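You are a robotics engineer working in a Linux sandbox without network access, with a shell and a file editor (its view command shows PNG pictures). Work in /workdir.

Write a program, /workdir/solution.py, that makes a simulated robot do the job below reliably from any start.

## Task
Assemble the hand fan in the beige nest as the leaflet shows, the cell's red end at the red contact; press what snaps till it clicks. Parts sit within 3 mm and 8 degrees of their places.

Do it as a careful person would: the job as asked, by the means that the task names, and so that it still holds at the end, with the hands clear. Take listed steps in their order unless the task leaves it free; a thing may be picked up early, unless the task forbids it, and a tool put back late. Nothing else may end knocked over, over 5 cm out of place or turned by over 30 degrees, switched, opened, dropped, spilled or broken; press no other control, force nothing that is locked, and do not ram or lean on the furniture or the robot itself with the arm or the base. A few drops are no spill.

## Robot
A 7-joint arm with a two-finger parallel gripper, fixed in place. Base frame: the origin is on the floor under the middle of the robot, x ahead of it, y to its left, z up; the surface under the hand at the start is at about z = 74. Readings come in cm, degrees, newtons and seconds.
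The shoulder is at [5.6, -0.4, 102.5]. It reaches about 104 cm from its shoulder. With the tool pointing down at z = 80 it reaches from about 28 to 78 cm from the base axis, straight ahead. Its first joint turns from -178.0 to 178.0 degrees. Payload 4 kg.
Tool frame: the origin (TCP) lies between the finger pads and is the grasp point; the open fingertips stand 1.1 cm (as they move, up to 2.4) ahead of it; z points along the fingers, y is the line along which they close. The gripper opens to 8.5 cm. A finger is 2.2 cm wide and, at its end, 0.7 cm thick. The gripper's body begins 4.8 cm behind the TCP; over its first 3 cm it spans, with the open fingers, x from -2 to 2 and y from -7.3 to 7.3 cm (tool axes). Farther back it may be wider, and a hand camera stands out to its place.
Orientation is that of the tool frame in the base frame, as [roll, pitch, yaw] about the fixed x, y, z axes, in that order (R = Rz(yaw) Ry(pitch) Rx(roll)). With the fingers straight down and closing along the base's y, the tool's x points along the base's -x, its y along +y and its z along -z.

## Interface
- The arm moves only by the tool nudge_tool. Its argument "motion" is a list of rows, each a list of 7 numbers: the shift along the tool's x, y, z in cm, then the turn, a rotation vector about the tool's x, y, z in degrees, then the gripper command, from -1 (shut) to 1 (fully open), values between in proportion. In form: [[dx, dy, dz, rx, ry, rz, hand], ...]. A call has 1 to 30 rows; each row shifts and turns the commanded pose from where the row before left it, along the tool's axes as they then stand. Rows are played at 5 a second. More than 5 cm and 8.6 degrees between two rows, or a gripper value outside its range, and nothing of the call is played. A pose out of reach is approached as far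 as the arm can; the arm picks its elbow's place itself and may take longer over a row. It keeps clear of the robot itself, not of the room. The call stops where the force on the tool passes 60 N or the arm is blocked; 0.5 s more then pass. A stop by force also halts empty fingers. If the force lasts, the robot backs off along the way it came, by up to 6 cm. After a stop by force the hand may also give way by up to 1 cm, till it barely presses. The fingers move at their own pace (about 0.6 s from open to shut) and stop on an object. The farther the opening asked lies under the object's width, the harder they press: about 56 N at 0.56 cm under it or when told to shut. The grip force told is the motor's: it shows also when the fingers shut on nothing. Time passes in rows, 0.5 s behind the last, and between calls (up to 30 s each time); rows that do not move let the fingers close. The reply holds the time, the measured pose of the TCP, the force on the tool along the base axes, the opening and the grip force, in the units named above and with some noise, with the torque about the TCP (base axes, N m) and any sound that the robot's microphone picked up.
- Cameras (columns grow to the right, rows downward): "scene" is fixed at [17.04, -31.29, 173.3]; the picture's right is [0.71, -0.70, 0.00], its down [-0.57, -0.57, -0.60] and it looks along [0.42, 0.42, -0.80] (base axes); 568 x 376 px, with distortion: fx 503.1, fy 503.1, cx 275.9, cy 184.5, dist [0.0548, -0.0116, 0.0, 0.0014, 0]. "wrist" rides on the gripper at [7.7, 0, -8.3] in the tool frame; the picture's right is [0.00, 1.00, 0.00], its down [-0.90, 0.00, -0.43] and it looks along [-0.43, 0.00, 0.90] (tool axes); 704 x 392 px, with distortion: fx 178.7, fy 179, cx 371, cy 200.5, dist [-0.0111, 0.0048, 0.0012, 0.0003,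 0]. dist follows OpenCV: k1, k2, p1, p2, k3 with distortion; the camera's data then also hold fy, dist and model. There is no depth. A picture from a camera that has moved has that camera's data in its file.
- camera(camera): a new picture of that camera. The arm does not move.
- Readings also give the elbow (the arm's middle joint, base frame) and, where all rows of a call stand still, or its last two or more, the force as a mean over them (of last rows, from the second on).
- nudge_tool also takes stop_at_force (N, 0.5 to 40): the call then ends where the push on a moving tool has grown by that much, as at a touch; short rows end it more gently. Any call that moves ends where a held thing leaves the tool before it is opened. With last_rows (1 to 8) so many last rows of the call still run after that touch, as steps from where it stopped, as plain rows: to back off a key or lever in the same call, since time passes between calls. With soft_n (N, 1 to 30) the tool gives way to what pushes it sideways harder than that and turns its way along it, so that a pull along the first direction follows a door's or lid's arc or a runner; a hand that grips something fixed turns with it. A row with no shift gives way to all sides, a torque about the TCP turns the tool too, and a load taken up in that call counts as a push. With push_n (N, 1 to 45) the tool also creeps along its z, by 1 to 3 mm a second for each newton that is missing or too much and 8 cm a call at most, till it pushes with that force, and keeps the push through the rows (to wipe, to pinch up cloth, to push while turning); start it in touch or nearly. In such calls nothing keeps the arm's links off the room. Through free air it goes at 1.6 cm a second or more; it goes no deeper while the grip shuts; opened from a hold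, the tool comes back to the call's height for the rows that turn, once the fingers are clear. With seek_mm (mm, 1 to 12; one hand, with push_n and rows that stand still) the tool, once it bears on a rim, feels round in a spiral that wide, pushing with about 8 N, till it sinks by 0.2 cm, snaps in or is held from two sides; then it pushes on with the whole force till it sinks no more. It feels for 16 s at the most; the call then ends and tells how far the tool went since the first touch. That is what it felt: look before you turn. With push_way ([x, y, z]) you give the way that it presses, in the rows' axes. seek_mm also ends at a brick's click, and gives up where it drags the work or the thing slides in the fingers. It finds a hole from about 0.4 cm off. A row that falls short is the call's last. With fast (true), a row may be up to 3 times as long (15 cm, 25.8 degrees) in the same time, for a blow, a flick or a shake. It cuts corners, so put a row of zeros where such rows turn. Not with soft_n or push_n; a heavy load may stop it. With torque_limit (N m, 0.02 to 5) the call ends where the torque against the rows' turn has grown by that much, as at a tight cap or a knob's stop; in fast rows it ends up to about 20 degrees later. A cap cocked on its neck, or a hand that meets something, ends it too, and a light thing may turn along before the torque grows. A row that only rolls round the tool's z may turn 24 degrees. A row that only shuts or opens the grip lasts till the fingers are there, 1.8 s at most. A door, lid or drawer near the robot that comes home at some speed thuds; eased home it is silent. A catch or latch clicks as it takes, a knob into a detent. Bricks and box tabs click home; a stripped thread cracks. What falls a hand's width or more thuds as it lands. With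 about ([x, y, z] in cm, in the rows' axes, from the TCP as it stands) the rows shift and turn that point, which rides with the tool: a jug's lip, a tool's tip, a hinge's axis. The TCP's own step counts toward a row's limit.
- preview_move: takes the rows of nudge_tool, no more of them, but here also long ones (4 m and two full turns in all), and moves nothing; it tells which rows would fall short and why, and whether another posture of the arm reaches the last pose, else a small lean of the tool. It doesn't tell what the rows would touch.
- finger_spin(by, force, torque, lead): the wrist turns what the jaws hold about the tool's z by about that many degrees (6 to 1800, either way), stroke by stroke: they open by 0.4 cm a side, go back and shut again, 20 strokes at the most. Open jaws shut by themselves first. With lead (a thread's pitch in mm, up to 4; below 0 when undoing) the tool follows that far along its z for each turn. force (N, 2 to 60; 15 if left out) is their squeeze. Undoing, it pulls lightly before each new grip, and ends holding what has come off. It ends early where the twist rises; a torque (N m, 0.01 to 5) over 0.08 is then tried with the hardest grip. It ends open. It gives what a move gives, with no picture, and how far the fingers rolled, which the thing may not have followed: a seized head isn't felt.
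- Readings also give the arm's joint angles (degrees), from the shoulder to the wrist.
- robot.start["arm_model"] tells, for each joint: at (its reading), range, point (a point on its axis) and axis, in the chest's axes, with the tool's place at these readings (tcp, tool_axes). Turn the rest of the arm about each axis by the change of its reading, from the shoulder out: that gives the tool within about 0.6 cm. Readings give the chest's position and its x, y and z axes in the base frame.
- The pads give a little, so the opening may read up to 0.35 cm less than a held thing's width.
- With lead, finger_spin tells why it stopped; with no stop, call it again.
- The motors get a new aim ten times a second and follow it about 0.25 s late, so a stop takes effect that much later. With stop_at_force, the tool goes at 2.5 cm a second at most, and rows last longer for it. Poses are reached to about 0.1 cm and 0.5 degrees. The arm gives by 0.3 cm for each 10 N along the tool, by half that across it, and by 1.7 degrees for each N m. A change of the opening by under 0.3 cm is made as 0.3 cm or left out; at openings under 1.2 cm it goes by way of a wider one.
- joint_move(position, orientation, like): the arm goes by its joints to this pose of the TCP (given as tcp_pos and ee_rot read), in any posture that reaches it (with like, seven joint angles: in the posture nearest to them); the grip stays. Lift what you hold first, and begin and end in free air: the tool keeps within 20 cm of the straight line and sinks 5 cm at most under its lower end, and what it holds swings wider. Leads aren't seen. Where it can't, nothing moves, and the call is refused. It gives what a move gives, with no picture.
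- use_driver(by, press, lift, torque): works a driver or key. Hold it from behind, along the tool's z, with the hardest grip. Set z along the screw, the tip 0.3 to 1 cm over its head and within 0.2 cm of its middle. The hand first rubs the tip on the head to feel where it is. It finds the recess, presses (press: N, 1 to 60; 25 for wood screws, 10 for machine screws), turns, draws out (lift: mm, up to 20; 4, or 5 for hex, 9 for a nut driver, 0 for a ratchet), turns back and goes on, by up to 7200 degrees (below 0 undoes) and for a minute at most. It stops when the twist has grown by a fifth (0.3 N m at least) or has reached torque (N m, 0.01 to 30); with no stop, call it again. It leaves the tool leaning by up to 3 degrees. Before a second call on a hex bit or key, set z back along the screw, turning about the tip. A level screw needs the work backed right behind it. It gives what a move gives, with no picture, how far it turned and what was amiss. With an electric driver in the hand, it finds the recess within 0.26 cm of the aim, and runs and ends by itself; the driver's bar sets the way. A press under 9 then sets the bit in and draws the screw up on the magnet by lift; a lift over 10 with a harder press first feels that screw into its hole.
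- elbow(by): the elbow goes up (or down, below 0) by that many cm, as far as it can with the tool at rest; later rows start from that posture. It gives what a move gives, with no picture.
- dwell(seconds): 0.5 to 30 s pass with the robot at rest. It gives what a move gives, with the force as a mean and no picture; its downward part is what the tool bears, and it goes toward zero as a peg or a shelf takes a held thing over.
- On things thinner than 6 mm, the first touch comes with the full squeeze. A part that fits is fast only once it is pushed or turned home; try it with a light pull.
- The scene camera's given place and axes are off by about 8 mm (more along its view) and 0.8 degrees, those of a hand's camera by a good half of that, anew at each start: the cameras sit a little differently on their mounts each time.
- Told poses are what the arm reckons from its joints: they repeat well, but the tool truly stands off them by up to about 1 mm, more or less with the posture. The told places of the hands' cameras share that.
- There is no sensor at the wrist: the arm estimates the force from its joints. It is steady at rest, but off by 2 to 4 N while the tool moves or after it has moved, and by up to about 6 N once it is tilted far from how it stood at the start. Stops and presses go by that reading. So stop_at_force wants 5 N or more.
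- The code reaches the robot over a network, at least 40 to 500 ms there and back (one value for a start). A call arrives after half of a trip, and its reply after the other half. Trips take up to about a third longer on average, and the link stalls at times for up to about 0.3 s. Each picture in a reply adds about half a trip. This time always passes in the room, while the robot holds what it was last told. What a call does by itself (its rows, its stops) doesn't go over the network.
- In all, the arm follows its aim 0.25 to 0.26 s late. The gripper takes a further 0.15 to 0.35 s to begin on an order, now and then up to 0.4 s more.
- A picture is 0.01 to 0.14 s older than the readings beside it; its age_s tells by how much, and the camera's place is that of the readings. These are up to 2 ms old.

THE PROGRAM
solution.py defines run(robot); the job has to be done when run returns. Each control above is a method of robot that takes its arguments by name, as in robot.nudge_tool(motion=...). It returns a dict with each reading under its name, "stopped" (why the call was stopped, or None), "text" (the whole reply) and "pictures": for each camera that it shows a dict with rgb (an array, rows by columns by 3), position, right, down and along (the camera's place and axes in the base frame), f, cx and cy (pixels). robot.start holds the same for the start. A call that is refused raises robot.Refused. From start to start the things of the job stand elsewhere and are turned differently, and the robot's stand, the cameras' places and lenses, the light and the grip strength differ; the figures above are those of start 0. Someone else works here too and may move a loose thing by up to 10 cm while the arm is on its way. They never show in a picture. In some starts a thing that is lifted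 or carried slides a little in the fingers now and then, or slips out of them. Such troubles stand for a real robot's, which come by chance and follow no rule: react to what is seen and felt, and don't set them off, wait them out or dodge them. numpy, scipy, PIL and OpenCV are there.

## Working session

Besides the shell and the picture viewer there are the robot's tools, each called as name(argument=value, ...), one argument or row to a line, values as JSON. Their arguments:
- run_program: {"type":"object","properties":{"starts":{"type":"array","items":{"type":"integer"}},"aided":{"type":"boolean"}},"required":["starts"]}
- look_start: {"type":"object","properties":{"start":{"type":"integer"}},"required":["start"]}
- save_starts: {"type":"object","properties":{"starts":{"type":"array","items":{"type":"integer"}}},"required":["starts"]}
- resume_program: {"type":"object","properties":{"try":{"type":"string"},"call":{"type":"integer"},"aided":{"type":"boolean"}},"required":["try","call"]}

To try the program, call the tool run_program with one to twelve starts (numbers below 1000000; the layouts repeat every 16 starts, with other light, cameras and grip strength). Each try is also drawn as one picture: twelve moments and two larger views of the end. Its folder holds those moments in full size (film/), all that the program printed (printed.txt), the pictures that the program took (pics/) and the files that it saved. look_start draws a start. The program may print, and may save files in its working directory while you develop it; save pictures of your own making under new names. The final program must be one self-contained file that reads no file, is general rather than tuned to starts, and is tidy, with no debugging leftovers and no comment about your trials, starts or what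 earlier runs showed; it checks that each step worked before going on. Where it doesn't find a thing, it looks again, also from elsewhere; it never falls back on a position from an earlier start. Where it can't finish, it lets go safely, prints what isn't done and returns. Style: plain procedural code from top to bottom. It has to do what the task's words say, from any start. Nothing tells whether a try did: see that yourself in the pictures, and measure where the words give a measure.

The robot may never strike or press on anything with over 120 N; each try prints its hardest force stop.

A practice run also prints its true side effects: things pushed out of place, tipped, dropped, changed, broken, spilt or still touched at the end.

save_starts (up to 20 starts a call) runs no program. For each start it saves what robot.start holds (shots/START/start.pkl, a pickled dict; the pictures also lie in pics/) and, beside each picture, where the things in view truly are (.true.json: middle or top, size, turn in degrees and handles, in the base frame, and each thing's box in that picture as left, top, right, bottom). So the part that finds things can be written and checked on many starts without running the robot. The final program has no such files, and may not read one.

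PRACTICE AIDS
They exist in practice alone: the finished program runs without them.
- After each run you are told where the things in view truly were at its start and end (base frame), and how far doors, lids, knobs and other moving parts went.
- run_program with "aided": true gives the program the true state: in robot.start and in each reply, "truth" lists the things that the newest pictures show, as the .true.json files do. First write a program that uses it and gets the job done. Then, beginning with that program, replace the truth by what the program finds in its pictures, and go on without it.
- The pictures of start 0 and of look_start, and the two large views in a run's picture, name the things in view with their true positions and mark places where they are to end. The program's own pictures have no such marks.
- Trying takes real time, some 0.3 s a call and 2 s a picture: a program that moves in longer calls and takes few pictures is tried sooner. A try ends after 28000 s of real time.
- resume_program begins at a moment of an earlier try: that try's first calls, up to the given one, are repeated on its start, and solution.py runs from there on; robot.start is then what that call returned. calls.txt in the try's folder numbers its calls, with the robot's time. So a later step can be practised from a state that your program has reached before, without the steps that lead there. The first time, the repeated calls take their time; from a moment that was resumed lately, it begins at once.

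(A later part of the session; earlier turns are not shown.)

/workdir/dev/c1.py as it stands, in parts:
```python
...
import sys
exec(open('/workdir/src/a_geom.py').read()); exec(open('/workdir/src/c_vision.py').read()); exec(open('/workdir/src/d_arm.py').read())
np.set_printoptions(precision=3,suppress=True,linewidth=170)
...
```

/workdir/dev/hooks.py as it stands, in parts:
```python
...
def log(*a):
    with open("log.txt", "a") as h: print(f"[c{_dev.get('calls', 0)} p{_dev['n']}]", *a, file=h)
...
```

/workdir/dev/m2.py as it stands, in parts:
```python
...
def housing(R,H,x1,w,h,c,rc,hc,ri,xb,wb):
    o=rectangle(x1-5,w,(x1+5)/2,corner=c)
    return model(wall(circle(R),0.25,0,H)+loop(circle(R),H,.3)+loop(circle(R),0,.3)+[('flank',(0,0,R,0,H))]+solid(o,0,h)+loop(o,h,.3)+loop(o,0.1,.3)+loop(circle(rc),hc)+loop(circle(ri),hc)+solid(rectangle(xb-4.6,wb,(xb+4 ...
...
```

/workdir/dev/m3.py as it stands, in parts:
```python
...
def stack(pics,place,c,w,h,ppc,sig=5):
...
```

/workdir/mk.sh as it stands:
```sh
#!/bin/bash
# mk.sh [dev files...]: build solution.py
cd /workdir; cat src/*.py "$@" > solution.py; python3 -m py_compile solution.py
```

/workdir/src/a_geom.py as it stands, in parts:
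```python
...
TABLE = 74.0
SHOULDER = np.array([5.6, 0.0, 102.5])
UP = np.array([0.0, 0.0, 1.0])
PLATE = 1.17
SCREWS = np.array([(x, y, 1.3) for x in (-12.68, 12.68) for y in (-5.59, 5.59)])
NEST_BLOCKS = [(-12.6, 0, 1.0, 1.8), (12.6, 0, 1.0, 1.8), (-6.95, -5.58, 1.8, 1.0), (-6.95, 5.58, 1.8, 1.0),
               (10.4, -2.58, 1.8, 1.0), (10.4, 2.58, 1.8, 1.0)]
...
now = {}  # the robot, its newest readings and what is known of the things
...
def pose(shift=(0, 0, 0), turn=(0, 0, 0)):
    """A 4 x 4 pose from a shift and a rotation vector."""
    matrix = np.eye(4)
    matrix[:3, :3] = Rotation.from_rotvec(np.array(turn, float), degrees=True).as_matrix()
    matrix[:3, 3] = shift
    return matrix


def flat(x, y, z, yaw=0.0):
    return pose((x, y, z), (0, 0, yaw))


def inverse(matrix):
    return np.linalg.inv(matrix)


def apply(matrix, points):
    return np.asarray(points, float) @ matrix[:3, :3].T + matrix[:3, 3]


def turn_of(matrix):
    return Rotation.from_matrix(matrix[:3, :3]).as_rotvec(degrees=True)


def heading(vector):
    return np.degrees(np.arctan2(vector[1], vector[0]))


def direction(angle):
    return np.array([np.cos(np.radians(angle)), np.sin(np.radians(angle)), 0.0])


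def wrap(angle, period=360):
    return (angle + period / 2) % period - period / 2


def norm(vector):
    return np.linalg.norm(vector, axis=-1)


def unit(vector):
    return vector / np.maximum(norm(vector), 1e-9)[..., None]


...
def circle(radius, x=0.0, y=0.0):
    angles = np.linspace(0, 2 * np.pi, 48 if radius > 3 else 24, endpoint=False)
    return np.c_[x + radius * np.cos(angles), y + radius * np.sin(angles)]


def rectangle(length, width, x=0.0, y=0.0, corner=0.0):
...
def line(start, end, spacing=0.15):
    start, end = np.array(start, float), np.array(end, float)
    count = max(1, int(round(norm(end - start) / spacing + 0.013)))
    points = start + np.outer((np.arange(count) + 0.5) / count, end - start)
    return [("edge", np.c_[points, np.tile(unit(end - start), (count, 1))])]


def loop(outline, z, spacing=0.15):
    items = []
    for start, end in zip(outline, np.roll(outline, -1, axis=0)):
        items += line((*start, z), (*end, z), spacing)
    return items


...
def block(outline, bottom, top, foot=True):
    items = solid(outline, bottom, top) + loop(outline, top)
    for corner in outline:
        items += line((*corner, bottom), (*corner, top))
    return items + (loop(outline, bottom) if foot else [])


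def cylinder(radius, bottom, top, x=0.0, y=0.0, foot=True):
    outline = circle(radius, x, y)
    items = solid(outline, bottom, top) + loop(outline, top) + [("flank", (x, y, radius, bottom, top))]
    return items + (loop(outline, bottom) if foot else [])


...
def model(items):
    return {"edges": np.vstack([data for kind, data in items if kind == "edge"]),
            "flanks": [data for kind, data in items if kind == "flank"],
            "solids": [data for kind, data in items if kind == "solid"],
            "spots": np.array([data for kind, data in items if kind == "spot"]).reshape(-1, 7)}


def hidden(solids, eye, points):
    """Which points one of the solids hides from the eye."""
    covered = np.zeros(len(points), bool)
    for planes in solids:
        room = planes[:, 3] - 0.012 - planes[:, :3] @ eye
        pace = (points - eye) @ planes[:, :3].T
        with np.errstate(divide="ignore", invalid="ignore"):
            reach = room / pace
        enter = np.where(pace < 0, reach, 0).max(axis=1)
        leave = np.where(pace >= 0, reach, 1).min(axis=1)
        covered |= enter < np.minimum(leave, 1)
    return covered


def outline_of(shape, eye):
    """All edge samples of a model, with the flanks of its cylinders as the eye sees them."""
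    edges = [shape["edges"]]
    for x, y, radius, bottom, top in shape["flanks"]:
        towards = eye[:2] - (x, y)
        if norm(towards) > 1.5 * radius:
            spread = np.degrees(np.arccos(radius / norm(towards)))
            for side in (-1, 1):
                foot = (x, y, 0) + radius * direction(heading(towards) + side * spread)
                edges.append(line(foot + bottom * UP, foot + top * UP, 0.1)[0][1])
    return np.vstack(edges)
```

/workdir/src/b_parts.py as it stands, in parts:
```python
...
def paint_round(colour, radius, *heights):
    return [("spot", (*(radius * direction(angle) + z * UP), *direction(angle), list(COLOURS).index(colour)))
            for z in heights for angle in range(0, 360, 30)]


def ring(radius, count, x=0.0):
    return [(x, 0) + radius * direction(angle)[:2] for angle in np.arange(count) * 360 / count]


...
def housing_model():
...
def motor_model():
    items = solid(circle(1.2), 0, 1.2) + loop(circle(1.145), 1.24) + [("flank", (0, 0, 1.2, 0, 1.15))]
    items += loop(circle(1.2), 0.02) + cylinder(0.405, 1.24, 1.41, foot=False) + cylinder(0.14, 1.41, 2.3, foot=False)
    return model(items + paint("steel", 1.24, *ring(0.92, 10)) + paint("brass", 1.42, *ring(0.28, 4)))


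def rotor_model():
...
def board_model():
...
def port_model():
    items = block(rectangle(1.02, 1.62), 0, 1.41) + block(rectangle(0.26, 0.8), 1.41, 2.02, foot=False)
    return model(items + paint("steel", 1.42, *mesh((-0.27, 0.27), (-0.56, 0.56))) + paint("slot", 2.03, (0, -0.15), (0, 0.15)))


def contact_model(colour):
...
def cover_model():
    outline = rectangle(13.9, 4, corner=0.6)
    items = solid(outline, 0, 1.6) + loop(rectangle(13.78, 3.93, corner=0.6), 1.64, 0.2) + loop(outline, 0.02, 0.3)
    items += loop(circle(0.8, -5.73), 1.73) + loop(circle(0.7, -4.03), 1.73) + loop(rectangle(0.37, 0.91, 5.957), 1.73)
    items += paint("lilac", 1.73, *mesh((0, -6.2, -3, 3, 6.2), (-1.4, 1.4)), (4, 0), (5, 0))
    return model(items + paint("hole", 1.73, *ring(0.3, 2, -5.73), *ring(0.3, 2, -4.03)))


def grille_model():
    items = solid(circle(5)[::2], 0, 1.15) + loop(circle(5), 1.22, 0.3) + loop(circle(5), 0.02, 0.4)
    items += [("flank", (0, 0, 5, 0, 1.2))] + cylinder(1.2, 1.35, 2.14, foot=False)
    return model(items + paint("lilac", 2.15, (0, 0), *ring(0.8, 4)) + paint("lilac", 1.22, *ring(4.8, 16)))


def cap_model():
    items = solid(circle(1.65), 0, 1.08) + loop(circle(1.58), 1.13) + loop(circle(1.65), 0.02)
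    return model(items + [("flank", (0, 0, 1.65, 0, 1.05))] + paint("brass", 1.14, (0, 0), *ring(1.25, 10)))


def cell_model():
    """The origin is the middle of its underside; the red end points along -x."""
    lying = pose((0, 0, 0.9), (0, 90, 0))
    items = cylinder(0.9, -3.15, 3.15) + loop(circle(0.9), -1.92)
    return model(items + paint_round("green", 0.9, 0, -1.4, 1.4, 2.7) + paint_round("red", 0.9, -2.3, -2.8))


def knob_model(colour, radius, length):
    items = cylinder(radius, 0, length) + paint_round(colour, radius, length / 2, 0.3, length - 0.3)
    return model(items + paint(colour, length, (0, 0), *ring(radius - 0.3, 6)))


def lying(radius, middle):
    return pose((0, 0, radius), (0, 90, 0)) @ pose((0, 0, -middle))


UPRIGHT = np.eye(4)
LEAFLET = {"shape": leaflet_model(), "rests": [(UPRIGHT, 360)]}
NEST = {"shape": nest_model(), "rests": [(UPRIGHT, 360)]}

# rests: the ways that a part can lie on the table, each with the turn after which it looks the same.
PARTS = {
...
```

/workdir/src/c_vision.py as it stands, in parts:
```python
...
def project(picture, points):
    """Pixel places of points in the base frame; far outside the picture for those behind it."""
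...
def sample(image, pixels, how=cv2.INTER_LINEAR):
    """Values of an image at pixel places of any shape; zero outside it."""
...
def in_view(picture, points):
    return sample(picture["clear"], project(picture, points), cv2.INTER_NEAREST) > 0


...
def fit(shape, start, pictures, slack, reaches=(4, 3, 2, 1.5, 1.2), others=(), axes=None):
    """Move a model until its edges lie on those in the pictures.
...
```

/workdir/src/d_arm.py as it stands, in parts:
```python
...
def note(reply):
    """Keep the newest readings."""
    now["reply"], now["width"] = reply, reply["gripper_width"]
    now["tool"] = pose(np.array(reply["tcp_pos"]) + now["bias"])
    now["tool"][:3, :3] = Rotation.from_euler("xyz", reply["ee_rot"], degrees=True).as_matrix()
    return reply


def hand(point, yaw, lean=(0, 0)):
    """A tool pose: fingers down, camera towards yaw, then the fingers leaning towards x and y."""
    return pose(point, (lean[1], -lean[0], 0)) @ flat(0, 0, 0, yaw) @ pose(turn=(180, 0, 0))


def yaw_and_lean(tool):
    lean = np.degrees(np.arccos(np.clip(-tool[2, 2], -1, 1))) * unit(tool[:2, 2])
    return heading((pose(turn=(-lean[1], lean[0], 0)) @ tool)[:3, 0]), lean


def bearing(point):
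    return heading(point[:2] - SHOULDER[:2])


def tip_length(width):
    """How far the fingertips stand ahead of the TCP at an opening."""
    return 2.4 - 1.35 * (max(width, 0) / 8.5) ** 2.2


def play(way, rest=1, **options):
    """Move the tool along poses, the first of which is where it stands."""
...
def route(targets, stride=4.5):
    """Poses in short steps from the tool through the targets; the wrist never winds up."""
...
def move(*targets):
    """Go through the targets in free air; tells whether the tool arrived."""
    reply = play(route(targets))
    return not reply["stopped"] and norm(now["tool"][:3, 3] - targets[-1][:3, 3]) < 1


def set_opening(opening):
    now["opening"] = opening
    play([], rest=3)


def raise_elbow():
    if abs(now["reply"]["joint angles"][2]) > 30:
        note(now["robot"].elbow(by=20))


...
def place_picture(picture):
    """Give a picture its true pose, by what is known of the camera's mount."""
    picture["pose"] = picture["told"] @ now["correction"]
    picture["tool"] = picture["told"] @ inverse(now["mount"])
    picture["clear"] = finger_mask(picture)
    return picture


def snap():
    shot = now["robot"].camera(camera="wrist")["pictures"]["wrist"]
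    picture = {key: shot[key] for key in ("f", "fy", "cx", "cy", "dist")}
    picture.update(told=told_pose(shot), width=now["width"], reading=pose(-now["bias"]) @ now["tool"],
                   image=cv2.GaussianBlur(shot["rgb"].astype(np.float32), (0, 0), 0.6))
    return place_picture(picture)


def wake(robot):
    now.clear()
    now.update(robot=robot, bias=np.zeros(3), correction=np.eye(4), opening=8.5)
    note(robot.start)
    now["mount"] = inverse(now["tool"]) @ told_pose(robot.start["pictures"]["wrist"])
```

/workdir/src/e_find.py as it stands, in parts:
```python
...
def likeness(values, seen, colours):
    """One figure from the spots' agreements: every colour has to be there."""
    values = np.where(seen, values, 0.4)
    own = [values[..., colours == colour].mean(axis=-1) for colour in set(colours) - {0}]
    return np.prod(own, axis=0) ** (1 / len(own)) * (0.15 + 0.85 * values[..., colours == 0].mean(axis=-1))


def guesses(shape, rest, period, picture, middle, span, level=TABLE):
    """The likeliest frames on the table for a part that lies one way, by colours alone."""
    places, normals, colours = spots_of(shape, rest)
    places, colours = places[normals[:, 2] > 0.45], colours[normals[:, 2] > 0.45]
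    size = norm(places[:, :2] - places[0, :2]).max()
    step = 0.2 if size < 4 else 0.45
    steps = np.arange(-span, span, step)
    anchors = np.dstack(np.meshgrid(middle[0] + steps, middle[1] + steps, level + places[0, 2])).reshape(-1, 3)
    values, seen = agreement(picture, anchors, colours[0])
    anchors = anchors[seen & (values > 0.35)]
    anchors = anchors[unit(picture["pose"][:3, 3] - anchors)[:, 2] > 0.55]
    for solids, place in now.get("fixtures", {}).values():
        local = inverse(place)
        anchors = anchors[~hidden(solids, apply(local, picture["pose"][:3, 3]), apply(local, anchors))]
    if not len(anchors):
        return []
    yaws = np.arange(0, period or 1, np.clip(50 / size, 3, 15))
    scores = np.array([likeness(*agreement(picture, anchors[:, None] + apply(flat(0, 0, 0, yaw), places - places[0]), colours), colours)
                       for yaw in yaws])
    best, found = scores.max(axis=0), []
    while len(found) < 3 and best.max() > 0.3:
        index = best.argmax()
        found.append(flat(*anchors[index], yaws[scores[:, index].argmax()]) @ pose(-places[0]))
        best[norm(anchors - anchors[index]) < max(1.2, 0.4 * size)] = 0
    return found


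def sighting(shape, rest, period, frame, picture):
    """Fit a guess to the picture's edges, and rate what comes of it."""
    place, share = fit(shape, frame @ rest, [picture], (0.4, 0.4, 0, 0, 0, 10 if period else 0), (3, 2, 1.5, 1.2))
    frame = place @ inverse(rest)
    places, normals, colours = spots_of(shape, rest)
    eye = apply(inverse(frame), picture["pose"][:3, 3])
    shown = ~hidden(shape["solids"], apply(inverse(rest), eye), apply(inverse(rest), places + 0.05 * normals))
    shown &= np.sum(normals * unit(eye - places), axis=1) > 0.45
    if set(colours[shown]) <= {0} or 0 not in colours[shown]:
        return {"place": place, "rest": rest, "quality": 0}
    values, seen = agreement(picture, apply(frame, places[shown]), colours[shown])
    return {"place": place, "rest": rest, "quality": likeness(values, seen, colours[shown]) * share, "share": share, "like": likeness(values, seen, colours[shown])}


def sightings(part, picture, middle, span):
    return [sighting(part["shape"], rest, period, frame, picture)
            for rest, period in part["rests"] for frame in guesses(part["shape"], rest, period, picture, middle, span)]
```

```bash
cd /workdir && python3 - <<'EOF'
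s=open('src/b_parts.py').read()
i=s.index('# rests:')
s=s[:i]+'''

def part(shape, period, seat, grips, drop, rests=()):
    """period: the turn after which it looks the same, 0 if it is round. seat: its place in the housing.
    grips: (turn of the hand, x of the grip, width, height of the fingertips); the first is the one to fit it with.
    drop: how far above its seat it is clear of everything. rests: other ways that it can lie on the table."""
    return {"shape": shape, "period": period, "seat": seat, "grips": grips, "drop": drop,
            "rests": [(UPRIGHT, period), *rests]}


PARTS = {
    "housing": part(housing_model(), 360, pose(), [(0, 6.3, 4.0, 0.25)], 1.4),
    "motor": part(motor_model(), 0, pose((0, 0, 0.25)), [(0, 0, 2.4, 0.68)], 0.6),
    "rotor": part(rotor_model(), 72, pose((0, 0, 1.8)), [(0, 0, 2.38, 1.12)], 1.3),
    "board": part(board_model(), 360, pose((7.14, 0, 0.75)), [(0, 0, 1.1, 0.42), (90, 0, 2.8, 0.35)], 0.5),
    "port": part(port_model(), 180, pose((17.95, 0, 0.2)), [(0, 0, 1.62, 0.95), (90, 0, 1.02, 0.5)], 1.0),
    "black contact": part(contact_model("black"), 180, pose((16.76, 0, 0.2)), [(0, 0, 2.4, 1.3), (90, 0, 0.71, 0.7)], 1.5),
    "red contact": part(contact_model("red"), 180, pose((9.38, 0, 0.2)), [(0, 0, 2.4, 1.3), (90, 0, 0.71, 0.7)], 1.5),
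    "cell": part(cell_model(), 360, pose((13.07, 0, 0.3)), [(0, 0, 1.8, 0.55)], 1.9),
    "cover": part(cover_model(), 360, pose((12.02, 0, 1.0)), [(0, 0.6, 4.0, 0.6)], 1.6),
    "key": part(knob_model("orange", 0.59, 1.58), 0, pose((7.99, 0, 1.7)), [(0, 0, 1.18, 1.05)], 1.1, [(lying(0.59, 0.79), 180)]),
    "knob": part(knob_model("white", 0.7, 1.98), 0, pose((6.29, 0, 1.7)), [(0, 0, 1.4, 1.25)], 1.1, [(lying(0.7, 0.99), 180)]),
    "grille": part(grille_model(), 0, pose((0, 0, 2.6)), [(0, 0, 2.4, 1.52)], 0.5),
    "cap": part(cap_model(), 0, pose((0, 0, 3.95)), [(0, 0, 3.3, 0.35)], 0.9),
}


'''
s=s.replace('''UPRIGHT = np.eye(4)
LEAFLET''','''UPRIGHT = np.eye(4)
HOUSING_IN_NEST = pose((-6.95, 0, PLATE))
LEAFLET''')
s=s.replace('''    lying = pose((0, 0, 0.9), (0, 90, 0))
    items = cylinder(0.9, -3.15, 3.15) + loop(circle(0.9), -1.92)
    return model(items + paint_round("green", 0.9, 0, -1.4, 1.4, 2.7) + paint_round("red", 0.9, -2.3, -2.8))''','''    items = cylinder(0.9, -3.15, 3.15) + loop(circle(0.9), -1.92)
    items += paint_round("green", 0.9, 0, -1.4, 1.4, 2.7) + paint_round("red", 0.9, -2.3, -2.8)
    return joined([(model(items), lying(0.9, 0))])''')
open('src/b_parts.py','w').write(s)

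s=open('src/a_geom.py').read()
s=s.replace('''            "flanks": [data for kind, data in items if kind == "flank"],''','''            "flanks": [(np.eye(4), *data) for kind, data in items if kind == "flank"],''')
s=s.replace('''def hidden(solids''','''def joined(pieces):
    """One model from several, each at its place."""
    whole = {"edges": np.zeros((0, 6)), "flanks": [], "solids": [], "spots": np.zeros((0, 7))}
    for shape, place in pieces:
        for kind in ("edges", "spots"):
            rows = shape[kind]
            whole[kind] = np.vstack([whole[kind], np.c_[apply(place, rows[:, :3]), rows[:, 3:6] @ place[:3, :3].T, rows[:, 6:]]])
        whole["flanks"] += [(place @ flank[0], *flank[1:]) for flank in shape["flanks"]]
        for planes in shape["solids"]:
            normals = planes[:, :3] @ place[:3, :3].T
            whole["solids"].append(np.c_[normals, planes[:, 3] + normals @ place[:3, 3]])
    return whole


def hidden(solids''')
s=s.replace('''    for x, y, radius, bottom, top in shape["flanks"]:
        towards = eye[:2] - (x, y)''','''    for place, x, y, radius, bottom, top in shape["flanks"]:
        towards = apply(inverse(place), eye)[:2] - (x, y)''')
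s=s.replace('''line(foot + bottom * UP, foot + top * UP, 0.1)[0][1]''','''line(apply(place, foot + bottom * UP), apply(place, foot + top * UP), 0.1)[0][1]''')
open('src/a_geom.py','w').write(s)

s=open('src/e_find.py').read()
s=s.replace('''    for solids, place in now.get("fixtures", {}).values():
        local = inverse(place)
        anchors = anchors[~hidden(solids, apply(local, picture["pose"][:3, 3]), apply(local, anchors))]
''','''    anchors = anchors[~hidden(now["screens"], picture["pose"][:3, 3], anchors)]
''')
s=s.replace(''', "share": share, "like": likeness(values, seen, colours[shown])}''','}')
s+='''def bulk(shape, place, margin=0.0):
    """The upright convex body that holds a thing, as rows of planes."""
    points = apply(place, shape["edges"][:, :3])
    normals = np.array([direction(heading(place[:3, 0]) + angle) for angle in range(0, 360, 15)] + [UP])
    return np.c_[normals, (points @ normals.T).max(axis=0) + margin]


def distance(planes, points):
    """About how far points lie outside a convex body; below 0 inside it."""
    return (points @ planes[:, :3].T - planes[:, 3]).max(axis=-1)


def middle_of(name, place):
    edges = PARTS[name]["shape"]["edges"][:, :3]
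    return apply(place, (edges.min(axis=0) + edges.max(axis=0)) / 2)


def well_seen(picture, points):
    eye = picture["pose"][:3, 3]
    return (in_view(picture, points) & ~hidden(now["screens"], eye, points) & (unit(eye - points)[:, 2] > 0.7)).mean() > 0.85


def update(picture, span=40):
    """Bring the map of the loose parts up to date with a picture."""
    candidates = []
    for name in now["loose"]:
        old = now["things"].get(name)
        if old:
            if well_seen(picture, apply(old["place"], PARTS[name]["shape"]["edges"][::5, :3])):
                old["quality"] *= 0.7
            candidates.append((0.8 * old["quality"], name, {**old, "fresh": False}))
        for seen in sightings(PARTS[name], picture, picture["pose"][:2, 3], span):
            if seen["quality"] > 0.25:
                candidates.append((seen["quality"], name, {**seen, "fresh": True}))
    now["things"] = things = {}
    for _, name, seen in sorted(candidates, key=lambda candidate: -candidate[0]):
        seen["bulk"], seen["middle"] = bulk(PARTS[name]["shape"], seen["place"]), middle_of(name, seen["place"])
        clash = any(distance(one["bulk"][:-1], other["middle"]) < -0.1
                    for thing in things.values() for one, other in ((thing, seen), (seen, thing)))
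        if name not in things and not clash:
            things[name] = seen


def find_screw(picture, point, span):
    """Where the picture shows the dark socket of a screw near a point, if it does."""
    steps = np.arange(-span - 0.8, span + 0.8, 1 / 30)
    places = point + np.dstack(np.meshgrid(steps, steps, 0.0))
    if unit(picture["pose"][:3, 3] - point)[2] < 0.6 or not in_view(picture, places[12:-12:10, 12:-12:10]).all():
        return None
    patch = sample(picture["image"][..., 0], project(picture, places), cv2.INTER_CUBIC)
    darkness = cv2.GaussianBlur(patch, (0, 0), 9) - cv2.GaussianBlur(patch, (0, 0), 3.6)
    inner = darkness[24:-24, 24:-24]
    row, column = np.add(np.unravel_index(inner.argmax(), inner.shape), 24)
    if darkness[row, column] < 8:
        return None
    peak = [np.clip((a - c) / (2 * (a + c - 2 * b) - 1e-6), -1, 1) / 30
            for a, b, c in (darkness[row, column - 1:column + 2], darkness[row - 1:row + 2, column])]
    return project(picture, places[row, column] + (*peak, 0))


def calibrate(pictures):
    """Work out how the camera truly sits on the hand, from the nest's screws. Tells whether they agree."""
    readings = np.array([picture["reading"] for picture in pictures])
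    told = np.array([picture["told"] for picture in pictures])
    matrix = np.vstack([np.c_[reading[:3, :3], np.eye(3)[:, :2]] for reading in readings])
    offsets = np.linalg.lstsq(matrix, (told - readings)[:, :3, 3].ravel(), rcond=None)[0]
    now["mount"] = pose(offsets[:3], Rotation.from_matrix((inverse(readings) @ told)[:, :3, :3]).mean().as_rotvec(degrees=True))
    now["bias"] = np.r_[offsets[3:], 0]
    values = np.r_[np.zeros(6), now["nest"][:2, 3], heading(now["nest"][:3, 0])]

    def seen_screws(values):
        views = [{**picture, "pose": picture["told"] @ pose(values[:3], values[3:6])} for picture in pictures]
        return views, apply(flat(*values[6:8], TABLE, values[8]), SCREWS)

    def misses(values):
        views, screws = seen_screws(values)
        return np.concatenate([project(views[k], screws[n]) - pixel for k, n, pixel in found])

    for span in (1.3, 0.5, 0.3):
        views, screws = seen_screws(values)
        found = [(k, n, find_screw(view, screw, span)) for k, view in enumerate(views) for n, screw in enumerate(screws)]
        found = [entry for entry in found if entry[2] is not None]
        if len(found) < 14:
            return False
        values = least_squares(misses, values, loss="cauchy", f_scale=2 if span > 1 else 0.3).x
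    now["correction"], now["nest"] = pose(values[:3], values[3:6]), flat(*values[6:8], TABLE, values[8])
    return np.median(np.abs(misses(values))) < 0.3


'''
open('src/e_find.py','w').write(s)
s=open('src/d_arm.py').read()
s=s.replace("opening=8.5)","opening=8.5, screens=[], things={},\n               loose=list(PARTS), fitted={}, fixtures=[])")
open('src/d_arm.py','w').write(s)
EOF
cat > src/f_plan.py <<'EOF'
# ---------------------------------------------------------------- planning

def box_points(low, high, spacing):
    axes = [np.linspace(a, b, int(np.ceil((b - a) / spacing)) + 1) for a, b in zip(low, high)]
    return np.stack(np.meshgrid(*axes), axis=-1).reshape(-1, 3)


def hand_points(opening):
    """Points all over the fingertips, and over the rest of the hand with its camera and wrist."""
    half, tip = opening / 2, tip_length(opening)
    pad = box_points((-1.1, half, tip - 1.6), (1.1, half + 0.7, tip), 0.4)
    finger = np.vstack([box_points((-1.1, half, tip - 3.7), (1.1, half + 1.3, tip - 1.9), 0.8),
                        box_points((-1.4, half, -7.5), (1.4, half + 3.1, tip - 3.9), 1.2),
                        box_points((-2, 0, -9.5), (2, max(6, half + 3.1), -5.5), 1.5)])
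    wrist = [(*point, z) for z in range(-8, -36, -3) for point in ring(4 if z > -12 else 5, 12)]
    camera = box_points((4, -3, -11), (9.7, 3, -7.6), 1.5)
    return np.vstack([pad, pad * (1, -1, 1)]), np.vstack([finger, finger * (1, -1, 1), wrist, camera])


def obstacles(but=None):
    return now["fixtures"] + [thing["bulk"] for name, thing in now["things"].items() if name != but]


def clearance(tool, opening, bodies):
    """The room between the hand and the things around it; the fingertips need less of it than the rest."""
    tips, rest = (apply(tool, points) for points in hand_points(opening))
    room = rest[:, 2].min() - TABLE - 0.4
    for planes in bodies:
        if distance(planes, tool[:3, 3]) < 30:
            room = min(room, distance(planes, tips).min(), distance(planes, rest).min() - 0.4)
    return room


def reachable(tool):
    """Whether the arm takes this pose with room to spare in its joints."""
    wrist = tool[:3, 3] - 31 * tool[:3, 2] - SHOULDER
    if not 30 < norm(wrist) < 71.3 or norm(wrist[:2]) < 20:
        return False
    sag = np.arccos((31.43 ** 2 + norm(wrist) ** 2 - 42.08 ** 2) / (2 * 31.43 * norm(wrist)))
    slope = np.arcsin(wrist[2] / norm(wrist)) - sag
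    forearm = np.cos(slope) * direction(heading(wrist)) + np.sin(slope) * UP
    twist = wrap(yaw_and_lean(tool)[0] - bearing(tool[:3, 3]))
    return forearm @ tool[:3, 2] > np.cos(np.radians(108)) and abs(twist) < 150


def raised(tool, height):
    return pose(height * UP) @ tool


def top_of_all(start, end, breadth):
    """The height of the tallest thing near the way between two points, the leaflet apart."""
    points = np.linspace(start, end, 30)
    return max([TABLE] + [planes[-1, 3] for planes in obstacles()[1:] if distance(planes[:-1], points).min() < breadth])


def lowest(tool):
    """The height of the lowest point of the hand and of what it holds."""
    points = list(hand_points(now["width"]))
    if now.get("held"):
        points.append(apply(now["held"]["pose"], PARTS[now["held"]["name"]]["shape"]["edges"][:, :3]))
    return apply(tool, np.vstack(points))[:, 2].min()


def travel(target):
    """Go to a pose: up, across above everything on the way and round the leaflet, and down."""
    start = now["tool"]
    ends = [start, target]
    if norm(start[:2, 3] - target[:2, 3]) > 12:
        limit = now["leaflet"][0, 3] - 12 if "leaflet" in now else 100
        ends[1:1] = [pose((limit - end[0, 3], 0, 0)) @ end for end in ends if end[0, 3] > limit]
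    held = now.get("held")
    breadth = 4 + (norm(apply(held["pose"], PARTS[held["name"]]["shape"]["edges"][:, :3])).max() if held else 3)
    level = max(top_of_all(a[:3, 3], b[:3, 3], breadth) for a, b in zip(ends, ends[1:])) + 1.2
    way = [raised(end, max(0, level - lowest(end))) for end in ends]
    arrived = move(*way, target)
    if arrived and lowest(target) > TABLE + 2.5:
        raise_elbow()
    return arrived


def grasp_pose(frame, grip, yaw, pitch=0.0, roll=0.0, slide=0.0):
    """The tool's pose for a grip. Pitched, it takes the part with the lower corner of its pads."""
    _, x, width, height = grip
    ahead = direction(yaw)
    tool = hand((0, 0, 0), yaw, (pitch * ahead + roll * np.cross(UP, ahead))[:2])
    tip = tip_length(width)
    corners = apply(tool, [(a, b * (width / 2 + 0.7), tip) for a in (-1.1, 1.1) for b in (-1, 1)])
    corner = np.clip(abs(pitch) / 40, 0, 1)
    touch = apply(tool, (-0.8 * corner * np.sign(pitch), 0, tip - 0.3))
    point = apply(frame, (x, 0, 0)) + slide * ahead - touch
    point[2] = frame[2, 3] + max(0.2, height - 0.2 * corner - 0.5 * width * np.sin(np.radians(abs(roll)))) - corners[:, 2].min()
    return pose(point) @ tool


def grips_of(name, rest):
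    """The grips for a part as it lies, and whether it is round where they take it."""
    if rest is UPRIGHT:
        return PARTS[name]["grips"], PARTS[name]["period"] in (0, 72)
    return [(0, 0, 2 * rest[2, 3], 0.2)], False


def plan_grasp(name, thing):
    """The best free way to take a part. It is "final" if the part can be fitted from that grip."""
    frame = thing["place"] @ inverse(thing["rest"])
    grips, is_round = grips_of(name, thing["rest"])
    ahead, choices = bearing(frame[:3, 3]), []
    for number, grip in enumerate(grips):
        for yaw in (ahead + np.arange(-135, 136, 15) if is_round else heading(frame[:3, 0]) + grip[0] + np.array([0, 180])):
            for pitch in (0, 8, -8, 15, -15, 22, -22, 30, 37, 44, 51, 57):
                for roll in (0, 6, -6, 12, -12):
                    for slide in (0, 0.5, -0.5, 0.9, -0.9, 1.3, -1.3):
                        final = not (number or pitch or roll) and abs(slide) < 0.6 and thing["rest"] is UPRIGHT
                        cost = 30 * (not final) + abs(pitch) + 4 * abs(roll) + 40 * abs(slide) + 0.1 * abs(wrap(yaw - ahead))
                        choices.append((cost, final, grip, yaw, pitch, roll, slide))
    bodies, best = obstacles(but=name), None
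    for cost, final, grip, yaw, pitch, roll, slide in sorted(choices, key=lambda choice: choice[0]):
        if best and cost > best["cost"]:
            break
        tool = grasp_pose(frame, grip, yaw, pitch, roll, slide)
        if abs(slide) < 0.9 + 0.3 * np.ptp(apply(inverse(tool) @ thing["place"], PARTS[name]["shape"]["edges"][:, :3])[:, 0]) and reachable(tool) and reachable(raised(tool, 7)):
            for gap in (1.2, 0.6):
                room = clearance(tool, grip[2] + gap, bodies)
                total = cost + 10 * (gap < 1) + 300 * max(0, 0.3 - room)
                if not best or total < best["cost"]:
                    best = {"cost": total, "tool": tool, "width": grip[2], "opening": grip[2] + gap, "final": final, "room": room}
                if room > 0.3:
                    break
    return best


EOF
cat > src/g_work.py <<'EOF'
# ---------------------------------------------------------------- looking round

def camera_over(point, yaw, lean, distance, aside=0.2):
    """The tool's pose from which the camera sees a point at that distance, a little above the picture's middle."""
    tool = hand((0, 0, 0), yaw, lean * direction(yaw)[:2])
    camera = tool @ now["mount"]
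    return pose(point - apply(camera, distance * unit(np.array([0, -aside, 1])))) @ tool


def overview(stations):
    """Pictures from high above the table; a station is a bearing, a distance from the shoulder and a lean."""
    pictures = []
    for angle, radius, lean in stations:
        point = SHOULDER + radius * direction(angle)
        move(hand((*point[:2], TABLE + 19), angle, lean * direction(angle)[:2]))
        raise_elbow()
        pictures.append(snap())
    return pictures


def best_sighting(thing, pictures, middle, span):
    found = [seen for picture in pictures for seen in sightings(thing, picture, middle, span)]
    return max(found, key=lambda seen: seen["quality"], default={"quality": 0})


def survey():
    side = 1 if now["tool"][1, 3] > 0 else -1
    stations = [(38, 38, 20), (38, 60, 25), (30, 72, 35), (0, 60, 25), (-38, 64, 28), (-38, 38, 20), (0, 36, 15)]
    pictures = overview(stations[::side])
    leaflet = best_sighting(LEAFLET, pictures, (80, 5), 30)
    now["leaflet"] = leaflet["place"]
    now["screens"] = joined([(LEAFLET["shape"], now["leaflet"])])["solids"]
    now["nest"] = best_sighting(NEST, pictures, (55, 5), 25)["place"]
    views = []
    for yaw, lean, far in ((0, 30, 17), (0, -5, 17), (80, 10, 24), (140, 0, 20), (-80, 10, 24), (-140, 0, 20)):
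        move(camera_over(now["nest"][:3, 3] + PLATE * UP, yaw, lean, far))
        raise_elbow()
        views.append(snap())
    ok = calibrate(views)
    note(now["reply"])
    for picture in pictures + views:
        place_picture(picture)
    shares = [fit(NEST["shape"], now["nest"] @ flat(0, 0, 0, turn), views, (0.01, 0.01, 0, 0, 0, 0), (1.2,))[1] for turn in (0, 180)]
    now["nest"] = now["nest"] @ flat(0, 0, 0, 180 * np.argmax(shares))
    now["leaflet"] = fit(LEAFLET["shape"], now["leaflet"], pictures + views, (1, 1, 0, 0, 0, 2), (6, 4, 3, 2))[0]
    now["screens"] = joined([(LEAFLET["shape"], now["leaflet"])])["solids"]
    blocks = [(model(block(rectangle(length + 0.4, width + 0.4, x, y), 0, PLATE + 1.3)), now["nest"]) for x, y, length, width in NEST_BLOCKS]
    now["fixtures"] = now["screens"] + [bulk(model(block(rectangle(27.7, 13.5), 0, PLATE)), now["nest"])] + [bulk(*piece) for piece in blocks]
    for picture in pictures + views[:2]:
        update(picture)
    log("survey", ok, shares, now["nest"][:3, 3], heading(now["nest"][:3, 0]), {k: round(v["quality"], 2) for k, v in now["things"].items()})


# ---------------------------------------------------------------- taking and laying down

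LEVEL = (0.3, 0.3, 0, 0, 0, 5)


def slack_for(name, shift, turn, lift=0.0):
    return shift, shift, lift, 0, 0, turn if PARTS[name]["period"] else 0


def locate(name):
    """Hover over a part until a fresh picture shows it where it was thought to be; gives the planned grasp."""
    for _ in range(4):
        thing = now["things"][name]
        grasp = plan_grasp(name, thing)
        log("plan", name, grasp["final"], round(grasp["room"], 2), yaw_and_lean(grasp["tool"]))
        now["opening"] = grasp["opening"]
        back = direction(yaw_and_lean(grasp["tool"])[0])
        travel(pose(7 * UP - 2 * back) @ grasp["tool"])
        update(snap(), 20)
        seen = now["things"][name]
        log("seen", name, seen["fresh"], round(seen["quality"], 2), seen["middle"], seen["middle"] - thing["middle"])
        if seen["fresh"] and seen["quality"] > 0.4 and norm(seen["middle"] - thing["middle"]) < 1.5:
            return plan_grasp(name, seen)


def take(name, grasp):
    """Close the fingers on a part and measure how it sits in them."""
    shape, thing = PARTS[name]["shape"], now["things"][name]
    now["opening"] = grasp["opening"]
    move(raised(grasp["tool"], 7), raised(grasp["tool"], 3))
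    reply = play(route([grasp["tool"]], 1), stop_at_force=8)
    log("down", reply["stopped"], (inverse(grasp["tool"]) @ now["tool"])[:3, 3], turn_of(inverse(grasp["tool"]) @ now["tool"]))
    set_opening(grasp["width"] - 0.5)
    picture = snap()
    place, share = fit(shape, thing["place"], [picture], (0.2, 0.2, 0, 0, 0, 3 * (thing["rest"] is not UPRIGHT or PARTS[name]["period"] > 0)))
    now["held"] = {"name": name, "pose": inverse(picture["tool"]) @ place, "width": now["width"], "rest": thing["rest"]}
    log("gripped", now["width"], now["reply"]["grip_force"], round(share, 2), place[:3, 3] - thing["place"][:3, 3], now["held"]["pose"][:3, 3], turn_of(inverse(thing["place"]) @ place))
    del now["things"][name]


def assembly():
    return joined([(PARTS[name]["shape"], place) for name, place in now["fitted"].items()])


def seat_pose(name):
    """The tool's pose in which the held part is in its seat."""
    part, held = PARTS[name], now["held"]["pose"]
    seat = now["housing"] @ part["seat"]
    if part["period"] in (0, 72):
        turn = heading(seat[:3, 0]) + 180 - heading((seat @ inverse(held))[:3, 0])
    else:
        turn = min(range(0, 360, part["period"]), key=lambda turn: abs(wrap(heading((seat @ flat(0, 0, 0, turn) @ inverse(held))[:3, 0]) - heading(seat[:3, 0]) - 180)))
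    return seat @ flat(0, 0, 0, turn) @ inverse(held)


def measure(name):
    """From one picture: how the held part sits in the fingers, and where the housing is."""
    picture, shape, held = snap(), PARTS[name]["shape"], now["held"]
    expected = picture["tool"] @ held["pose"]
    place, share = fit(shape, expected, [picture], slack_for(name, 0.1, 2), (3, 2, 1.5, 1.2))
    log("  held", round(share, 2), place[:3, 3] - expected[:3, 3], turn_of(place @ inverse(expected))[2].round(2))
    held["pose"] = inverse(picture["tool"]) @ place
    if now["fitted"]:
        old = now["housing"]
        now["housing"], share = fit(assembly(), old, [picture], (0.05, 0.05, 0, 0, 0, 0.3), (2, 1.5, 1.2), [(shape["solids"], place)])
        log("  base", round(share, 2), (inverse(old) @ now["housing"])[:3, 3], turn_of(inverse(old) @ now["housing"])[2].round(2))
    return inverse(now["housing"] @ PARTS[name]["seat"]) @ place


def shift(vector, stride=4.5, **options):
    """Move the tool by a vector from where it was last sent."""
    count = int(np.ceil(norm(np.array(vector)) / stride)) or 1
    return play([pose(np.multiply(vector, k / count)) @ now["tool"] for k in range(count + 1)], **options)


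EOF
cat > dev/e3.py <<'EOF'
def state(tag):
    r = now["reply"]; h = now.get("held")
    extra = [l for l in r["text"].split("\n") if l.split(":")[0] not in ("time_s","tcp_pos","ee_rot","contact_force","ft_torque","gripper_width","grip_force","joint angles","elbow","chest position","chest axes") and not l.startswith("joints allow")]
    p = (inverse(now["housing"]) @ now["tool"] @ h["pose"])[:3, 3] if h else now["tool"][:3, 3]
    log("   ", tag, p, "F", r["contact_force"], "w", r["gripper_width"], r["stopped"], extra)
def inspect(name):
    pics = []
    c = apply(now["housing"] @ PARTS[name]["seat"], (0, 0, 1))
    yaw = yaw_and_lean(now["tool"])[0]
    for dy, lean in ((0, 22), (-70 * np.sign(yaw), -10)):
        travel(camera_over(c, yaw + dy, lean, 16)); pics.append(snap())
    return pics
def lay(name):
    h = now["held"]; place = now["tool"] @ h["pose"]; frame = place @ inverse(h["rest"])
    best = None
    for x in range(42, 62, 2):
        for y in range(-44, 45, 2):
            room = min(distance(b[:-1], np.array([x, y, 75.])) for b in obstacles())
            sc = min(room, 10) - 0.02 * norm(np.array([x, y]) - place[:2, 3]) - 0.05 * abs(norm(np.array([x - 5.6, y])) - 52)
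            if not best or sc > best[0]: best = (sc, x, y)
    target = pose((best[1] - frame[0, 3], best[2] - frame[1, 3], TABLE - frame[2, 3])) @ now["tool"]
    travel(raised(target, 1)); play(route([raised(target, -0.3)], 0.3), stop_at_force=6); state("laid")
    place = now["tool"] @ h["pose"]; place[2, 3] = TABLE + h["rest"][2, 3]
    set_opening(h["width"] + 1.2); shift(4 * UP); now["held"] = None
    now["things"][name] = {"place": place, "rest": h["rest"], "quality": 0.8, "bulk": bulk(PARTS[name]["shape"], place), "middle": middle_of(name, place)}
def put(name, forces=(8, 15, 25, 35, 45)):
    part = PARTS[name]
    while True:
        grasp = locate(name); take(name, grasp)
        if grasp["final"]: break
        lay(name)
    travel(raised(seat_pose(name), part["drop"] + 0.5))
    for k in range(3):
        e = measure(name); log("  err", e[:3, 3], turn_of(e)[2].round(2))
        if k == 2 or (k and norm(e[:2, 3]) < 0.04): break
        move(raised(seat_pose(name), part["drop"] + 0.2))
    shift(-(part["drop"] + 0.6) * UP, 0.25, stop_at_force=6); state("touch")
    e = measure(name); log("  err", e[:3, 3])
    for f in forces:
        play([], rest=6, push_n=f); state(f"push{f}")
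    snap()
    shift(0.03 * (forces[-1] - 5) * UP if forces else 0 * UP); state("eased")
    set_opening(now["held"]["width"] + 0.6); state("opened")
    rough = inverse(now["housing"]) @ now["tool"] @ now["held"]["pose"]
    now["held"] = None; shift(4 * UP); now["loose"].remove(name)
    pics = inspect(name)
    if name == "housing":
        now["housing"], share = fit(part["shape"], now["housing"], pics, (.2, .2, .1, 0, 0, 1)); now["fitted"][name] = np.eye(4)
        log("housing in nest", share, (inverse(now["nest"]) @ now["housing"])[:3, 3], turn_of(inverse(now["nest"]) @ now["housing"]))
        now["fixtures"].append(bulk(part["shape"], now["housing"], 1.0))
    else:
        start = flat(*part["seat"][:2, 3], rough[2, 3], heading(rough[:3, 0]))
        now["housing"], s0 = fit(assembly(), now["housing"], pics, (.1, .1, 0, 0, 0, .5), (2, 1.5, 1.2), [(part["shape"]["solids"], now["housing"] @ start)])
        place, share = fit(part["shape"], now["housing"] @ start, pics, (.2, .2, .3, 3, 3, 3 if part["period"] else 0), others=[(assembly()["solids"], now["housing"])])
        now["fitted"][name] = inverse(now["housing"]) @ place
        log("SEATED", name, round(s0, 2), round(share, 2), now["fitted"][name][:3, 3], turn_of(now["fitted"][name]))
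def run(robot):
    wake(robot); survey()
    now["housing"] = now["nest"] @ HOUSING_IN_NEST
    put("housing", (8,))
    for name in ("motor", "rotor", "board", "port", "black contact", "red contact", "cell", "cover"): put(name)
EOF
./mk.sh dev/hooks.py dev/e3.py
```

```text
(no output)
```

run_program(
  starts=[22],
  aided=true,
)

```text
start 22: the program ran to its end; ended at 400 s after 276 calls; force stops 2, the hardest at 72 N; side effects: none; picture: runs/012_start22/film.png
truly, at the start (base frame, cm): fan housing middle [37.7, 24.4, 75.5], turned 128.0 degrees; circuit board middle [44.0, -36.0, 74.9], turned 112.0 degrees; red contact middle [62.9, -9.6, 74.9], turned 88.0 degrees; black contact middle [65.3, -5.3, 74.9], turned 113.0 degrees; battery cell middle [71.5, -17.9, 74.9], turned -21.0 degrees; charging port middle [51.1, -23.0, 75.0], turned -38.0 degrees; fan motor middle [60.4, 39.5, 75.2], turned 38.0 degrees; small rotor middle [63.1, 24.7, 74.8], turned 43.0 degrees; front grille middle [71.0, 52.9, 75.0], turned -19.0 degrees; centre cap middle [53.3, -12.5, 74.6], turned -85.0 degrees; long cover middle [41.3, -3.1, 74.8], turned -60.0 degrees; speed knob middle [43.7, -13.8, 74.7], turned -25.0 degrees; power key middle [41.0, -24.4, 74.6], turned 107.0 degrees
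truly, at the end (base frame, cm): fan housing middle [53.9, -3.6, 77.5], turned -106.0 degrees; circuit board middle [53.9, -3.7, 77.5], turned -106.0 degrees; red contact middle [56.3, 6.6, 78.1], turned 128.0 degrees; black contact middle [60.1, -7.0, 75.5], turned 10.0 degrees; battery cell middle [59.2, 0.2, 79.1], turned -86.0 degrees; charging port middle [53.3, -9.8, 77.4], turned 6.0 degrees; small rotor middle [55.8, 3.2, 78.1], turned 100.0 degrees; front grille middle [71.0, 52.9, 75.0], turned -19.0 degrees; centre cap middle [53.3, -12.5, 74.6], turned -85.0 degrees; long cover middle [56.1, 1.2, 79.2], turned -91.0 degrees; speed knob middle [43.7, -13.8, 74.7], turned -25.0 degrees; power key middle [41.0, -24.4, 74.6], turned 107.0 degrees; leaflet middle [86.7, 6.0, 87.3], turned -90.0 degrees
```

```bash
cd /workdir; head -75 runs/012_start22/log.txt
```

```text
[c30 p13] survey True [np.float64(0.6389207807118255), np.float64(0.3623063683304647)] [53.9    5.931 74.   ] -89.73531241281624 {'cap': np.float64(0.8), 'red contact': np.float64(0.76), 'key': np.float64(0.8), 'cover': np.float64(0.79), 'black contact': np.float64(0.77), 'grille': np.float64(0.73), 'knob': np.float64(0.72), 'board': np.float64(0.71), 'rotor': np.float64(0.7), 'motor': np.float64(0.67), 'housing': np.float64(0.63), 'port': np.float64(0.38), 'cell': np.float64(0.36)}
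[c30 p13] plan housing True 1.95 (np.float64(-54.4574766731829), array([-0., -0.]))
[c32 p14] seen housing True 0.56 [37.839 24.354 75.725] [-0.229 -0.174  0.   ]
[c34 p14] down None [-0.01  -0.046 -0.057] [-0.1   -0.2   -0.087]
[c36 p15] gripped 4.0 30.5 0.65 [0.023 0.01  0.   ] [6.315 0.047 2.477] [ 0.     0.    -0.334]
[c39 p16]   held 0.63 [ 0.002 -0.01   0.   ] 0.01
[c39 p16]   err [-0.048  0.004  1.776] 0.31
[c41 p17]   held 0.6 [-0.001 -0.     0.   ] -0.04
[c41 p17]   err [ 0.068 -0.001  1.647] -0.25
[c43 p18]   held 0.64 [ 0.    -0.001  0.   ] 0.05
[c43 p18]   err [-0.035  0.062  1.613] -0.17
[c44 p18]     touch [0.024 0.028 0.045] F [-0.3, 0.4, 1.7] w 4.0 stopped in row 8: the force on the tool changed by as much as was asked; the commanded pose now lies on the row's line, as far along as the tool got ["stopped in row 8: the force on the tool changed by as much as was asked; the commanded pose now lies on the row's line, as far along as the tool got"]
[c45 p19]   held 0.72 [ 0.012 -0.01   0.   ] 0.01
[c45 p19]   err [0.057 0.011 0.062]
[c46 p19]     push8 [0.035 0.07  0.035] F [-1.6, -0.5, 9.0] w 4.0 None ['mean force: [-2.11, -0.54, 6.93]']
[c48 p20]     eased [0.035 0.076 0.034] F [-1.5, -1.0, 6.7] w 4.0 None []
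[c49 p20]     opened [0.035 0.062 0.024] F [-0.1, 1.2, 0.4] w 4.6 None ['mean force: [0.0, 1.25, 0.46]']
[c54 p22] housing in nest 0.7493472584856397 [-6.933  0.029  1.176] [0.   0.   0.66]
[c54 p22] plan motor True 2.3 (np.float64(35.824580081199336), array([ 0., -0.]))
[c56 p23] seen motor True 0.53 [60.581 39.423 75.16 ] [ 0.098 -0.196  0.   ]
[c58 p23] down None [-0.07   0.004  0.026] [-0.2    0.1   -0.058]
[c60 p24] gripped 2.4 25.3 0.64 [-0.128 -0.171  0.   ] [-0.137  0.065  3.044] [0. 0. 0.]
[c62 p25]   held 0.58 [-0. -0.  0.] 0.0
[c62 p25]   base 0.75 [-0.02   0.026  0.   ] 0.0
[c62 p25]   err [-0.043 -0.093  1.25 ] 144.28
[c64 p26]   held 0.61 [0.003 0.005 0.   ] 0.0
[c64 p26]   base 0.68 [0.011 0.006 0.   ] -0.0
[c64 p26]   err [0.02  0.014 0.728] 144.25
[c65 p26]     touch [0.093 0.016 0.32 ] F [0.4, 0.3, 2.1] w 2.4 stopped in row 5: the force on the tool changed by as much as was asked; the commanded pose now lies on the row's line, as far along as the tool got ["stopped in row 5: the force on the tool changed by as much as was asked; the commanded pose now lies on the row's line, as far along as the tool got"]
[c66 p27]   held 0.69 [-0.003 -0.024  0.   ] 0.0
[c66 p27]   base 0.63 [-0.015 -0.007  0.   ] -0.0
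[c66 p27]   err [ 0.145 -0.008  0.063]
[c67 p27]     push8 [0.132 0.045 0.311] F [-0.6, -1.8, 7.4] w 2.4 None ['mean force: [-0.55, -1.85, 7.05]']
[c68 p27]     push15 [0.132 0.065 0.291] F [-3.6, -3.1, 16.6] w 2.4 None ['mean force: [-2.76, -2.75, 14.38]']
[c69 p27]     push25 [0.107 0.096 0.18 ] F [-5.9, -2.4, 25.4] w 2.4 None ['mean force: [-5.57, -2.41, 23.3]']
[c70 p27]     push35 [0.107 0.096 0.17 ] F [-8.9, -3.2, 35.1] w 2.4 None ['mean force: [-8.71, -3.11, 33.87]']
[c71 p27]     push45 [0.107 0.106 0.16 ] F [-11.8, -3.9, 44.2] w 2.4 None ['mean force: [-11.77, -4.01, 43.79]']
[c73 p28]     eased [0.097 0.076 0.17 ] F [-5.6, -1.8, 24.3] w 2.4 None []
[c74 p28]     opened [0.082 0.096 0.16 ] F [0.3, 0.0, 0.8] w 2.96 None ['mean force: [0.16, 0.09, 1.35]']
[c79 p30] SEATED motor 0.66 0.81 [0.04  0.    0.421] [ -5.788   0.888 144.087]
[c79 p30] plan rotor True 2.74 (np.float64(23.07088248545289), array([ 0., -0.]))
[c81 p31] seen rotor True 0.95 [63.334 24.607 75.016] [-0.128 -0.106  0.   ]
[c83 p31] down None [ 0.075 -0.025 -0.012] [ 0.     0.2   -0.272]
[c85 p32] gripped 2.4 25.7 0.82 [ 0.013 -0.008  0.   ] [-0.091  0.053  3.487] [0.   0.   0.08]
[c87 p33]   held 0.79 [0.005 0.017 0.   ] -0.18
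[c87 p33]   base 0.47 [-0.001  0.024  0.   ] -0.14
[c87 p33]   err [-0.096 -0.088  1.809] -144.1
[c89 p34]   held 0.81 [0. 0. 0.] 0.04
[c89 p34]   base 0.5 [-0.023 -0.001  0.   ] -0.32
[c89 p34]   err [ 0.048 -0.003  1.53 ] -143.77
[c91 p35]   held 0.78 [0.001 0.003 0.   ] -0.04
[c91 p35]   base 0.52 [-0.02   0.009  0.   ] -0.33
[c91 p35]   err [ 0.065 -0.008  1.54 ] -143.47
[c92 p35]     touch [ 0.01  -0.012  1.987] F [-0.3, 1.1, 0.9] w 2.4 stopped in row 9: the force on the tool changed by as much as was asked; the commanded pose now lies on the row's line, as far along as the tool got ["stopped in row 9: the force on the tool changed by as much as was asked; the commanded pose now lies on the row's line, as far along as the tool got"]
[c93 p36]   held 0.83 [-0.005 -0.012  0.   ] 0.03
[c93 p36]   base 0.53 [0.01  0.005 0.   ] 0.03
[c93 p36]   err [ 0.028 -0.053  0.181]
[c94 p36]     push8 [-0.028  0.101  1.957] F [0.1, 1.0, 7.1] w 2.4 None ['mean force: [-1.07, 0.41, 7.09]']
[c95 p36]     push15 [-0.058  0.141  1.937] F [-2.0, 0.5, 14.5] w 2.4 None ['mean force: [-1.77, 0.39, 13.81]']
[c96 p36]     push25 [-0.048  0.137  1.667] F [-3.8, -0.9, 24.8] w 2.4 None ['mean force: [-3.49, -0.75, 22.96]', 'heard: snap']
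[c97 p36]     push35 [-0.042  0.131  1.637] F [-6.5, -1.7, 34.2] w 2.4 None ['mean force: [-6.23, -1.64, 33.51]']
[c98 p36]     push45 [-0.042  0.081  1.557] F [-8.9, -1.9, 44.0] w 2.4 None ['mean force: [-8.95, -2.07, 43.34]', 'heard: snap']
[c100 p37]     eased [-0.032  0.071  1.557] F [-2.6, 0.7, 22.6] w 2.4 None []
[c101 p37]     opened [-0.008  0.038  1.557] F [0.5, 1.8, 1.0] w 3.04 None ['mean force: [0.64, 1.72, 1.14]']
[c106 p39] SEATED rotor 0.67 0.96 [0.004 0.028 1.734] [  -0.538   -0.137 -143.848]
[c106 p39] plan board True 1.98 (np.float64(-68.28587732248546), array([-0., -0.]))
[c109 p40] seen board True 0.74 [ 44.013 -36.133  74.927] [0.015 0.077 0.   ]
[c111 p40] down None [ 0.02  -0.028 -0.005] [-0.4    0.2    0.102]
[c113 p41] gripped 1.2 34.2 0.7 [-0.003  0.048  0.   ] [-0.05   0.01   2.857] [ 0.     0.    -1.446]
[c116 p42]   held 0.63 [ 0.022 -0.026  0.   ] 1.3
[c116 p42]   base 0.76 [-0.005  0.003  0.   ] -0.06
[c116 p42]   err [ 0.014 -0.215  1.165] 1.79
[c118 p43]   held 0.57 [0.006 0.006 0.   ] -0.37
[c118 p43]   base 0.75 [0.002 0.002 0.   ] -0.04
[c118 p43]   err [-0.014  0.025  0.674] -0.27
```

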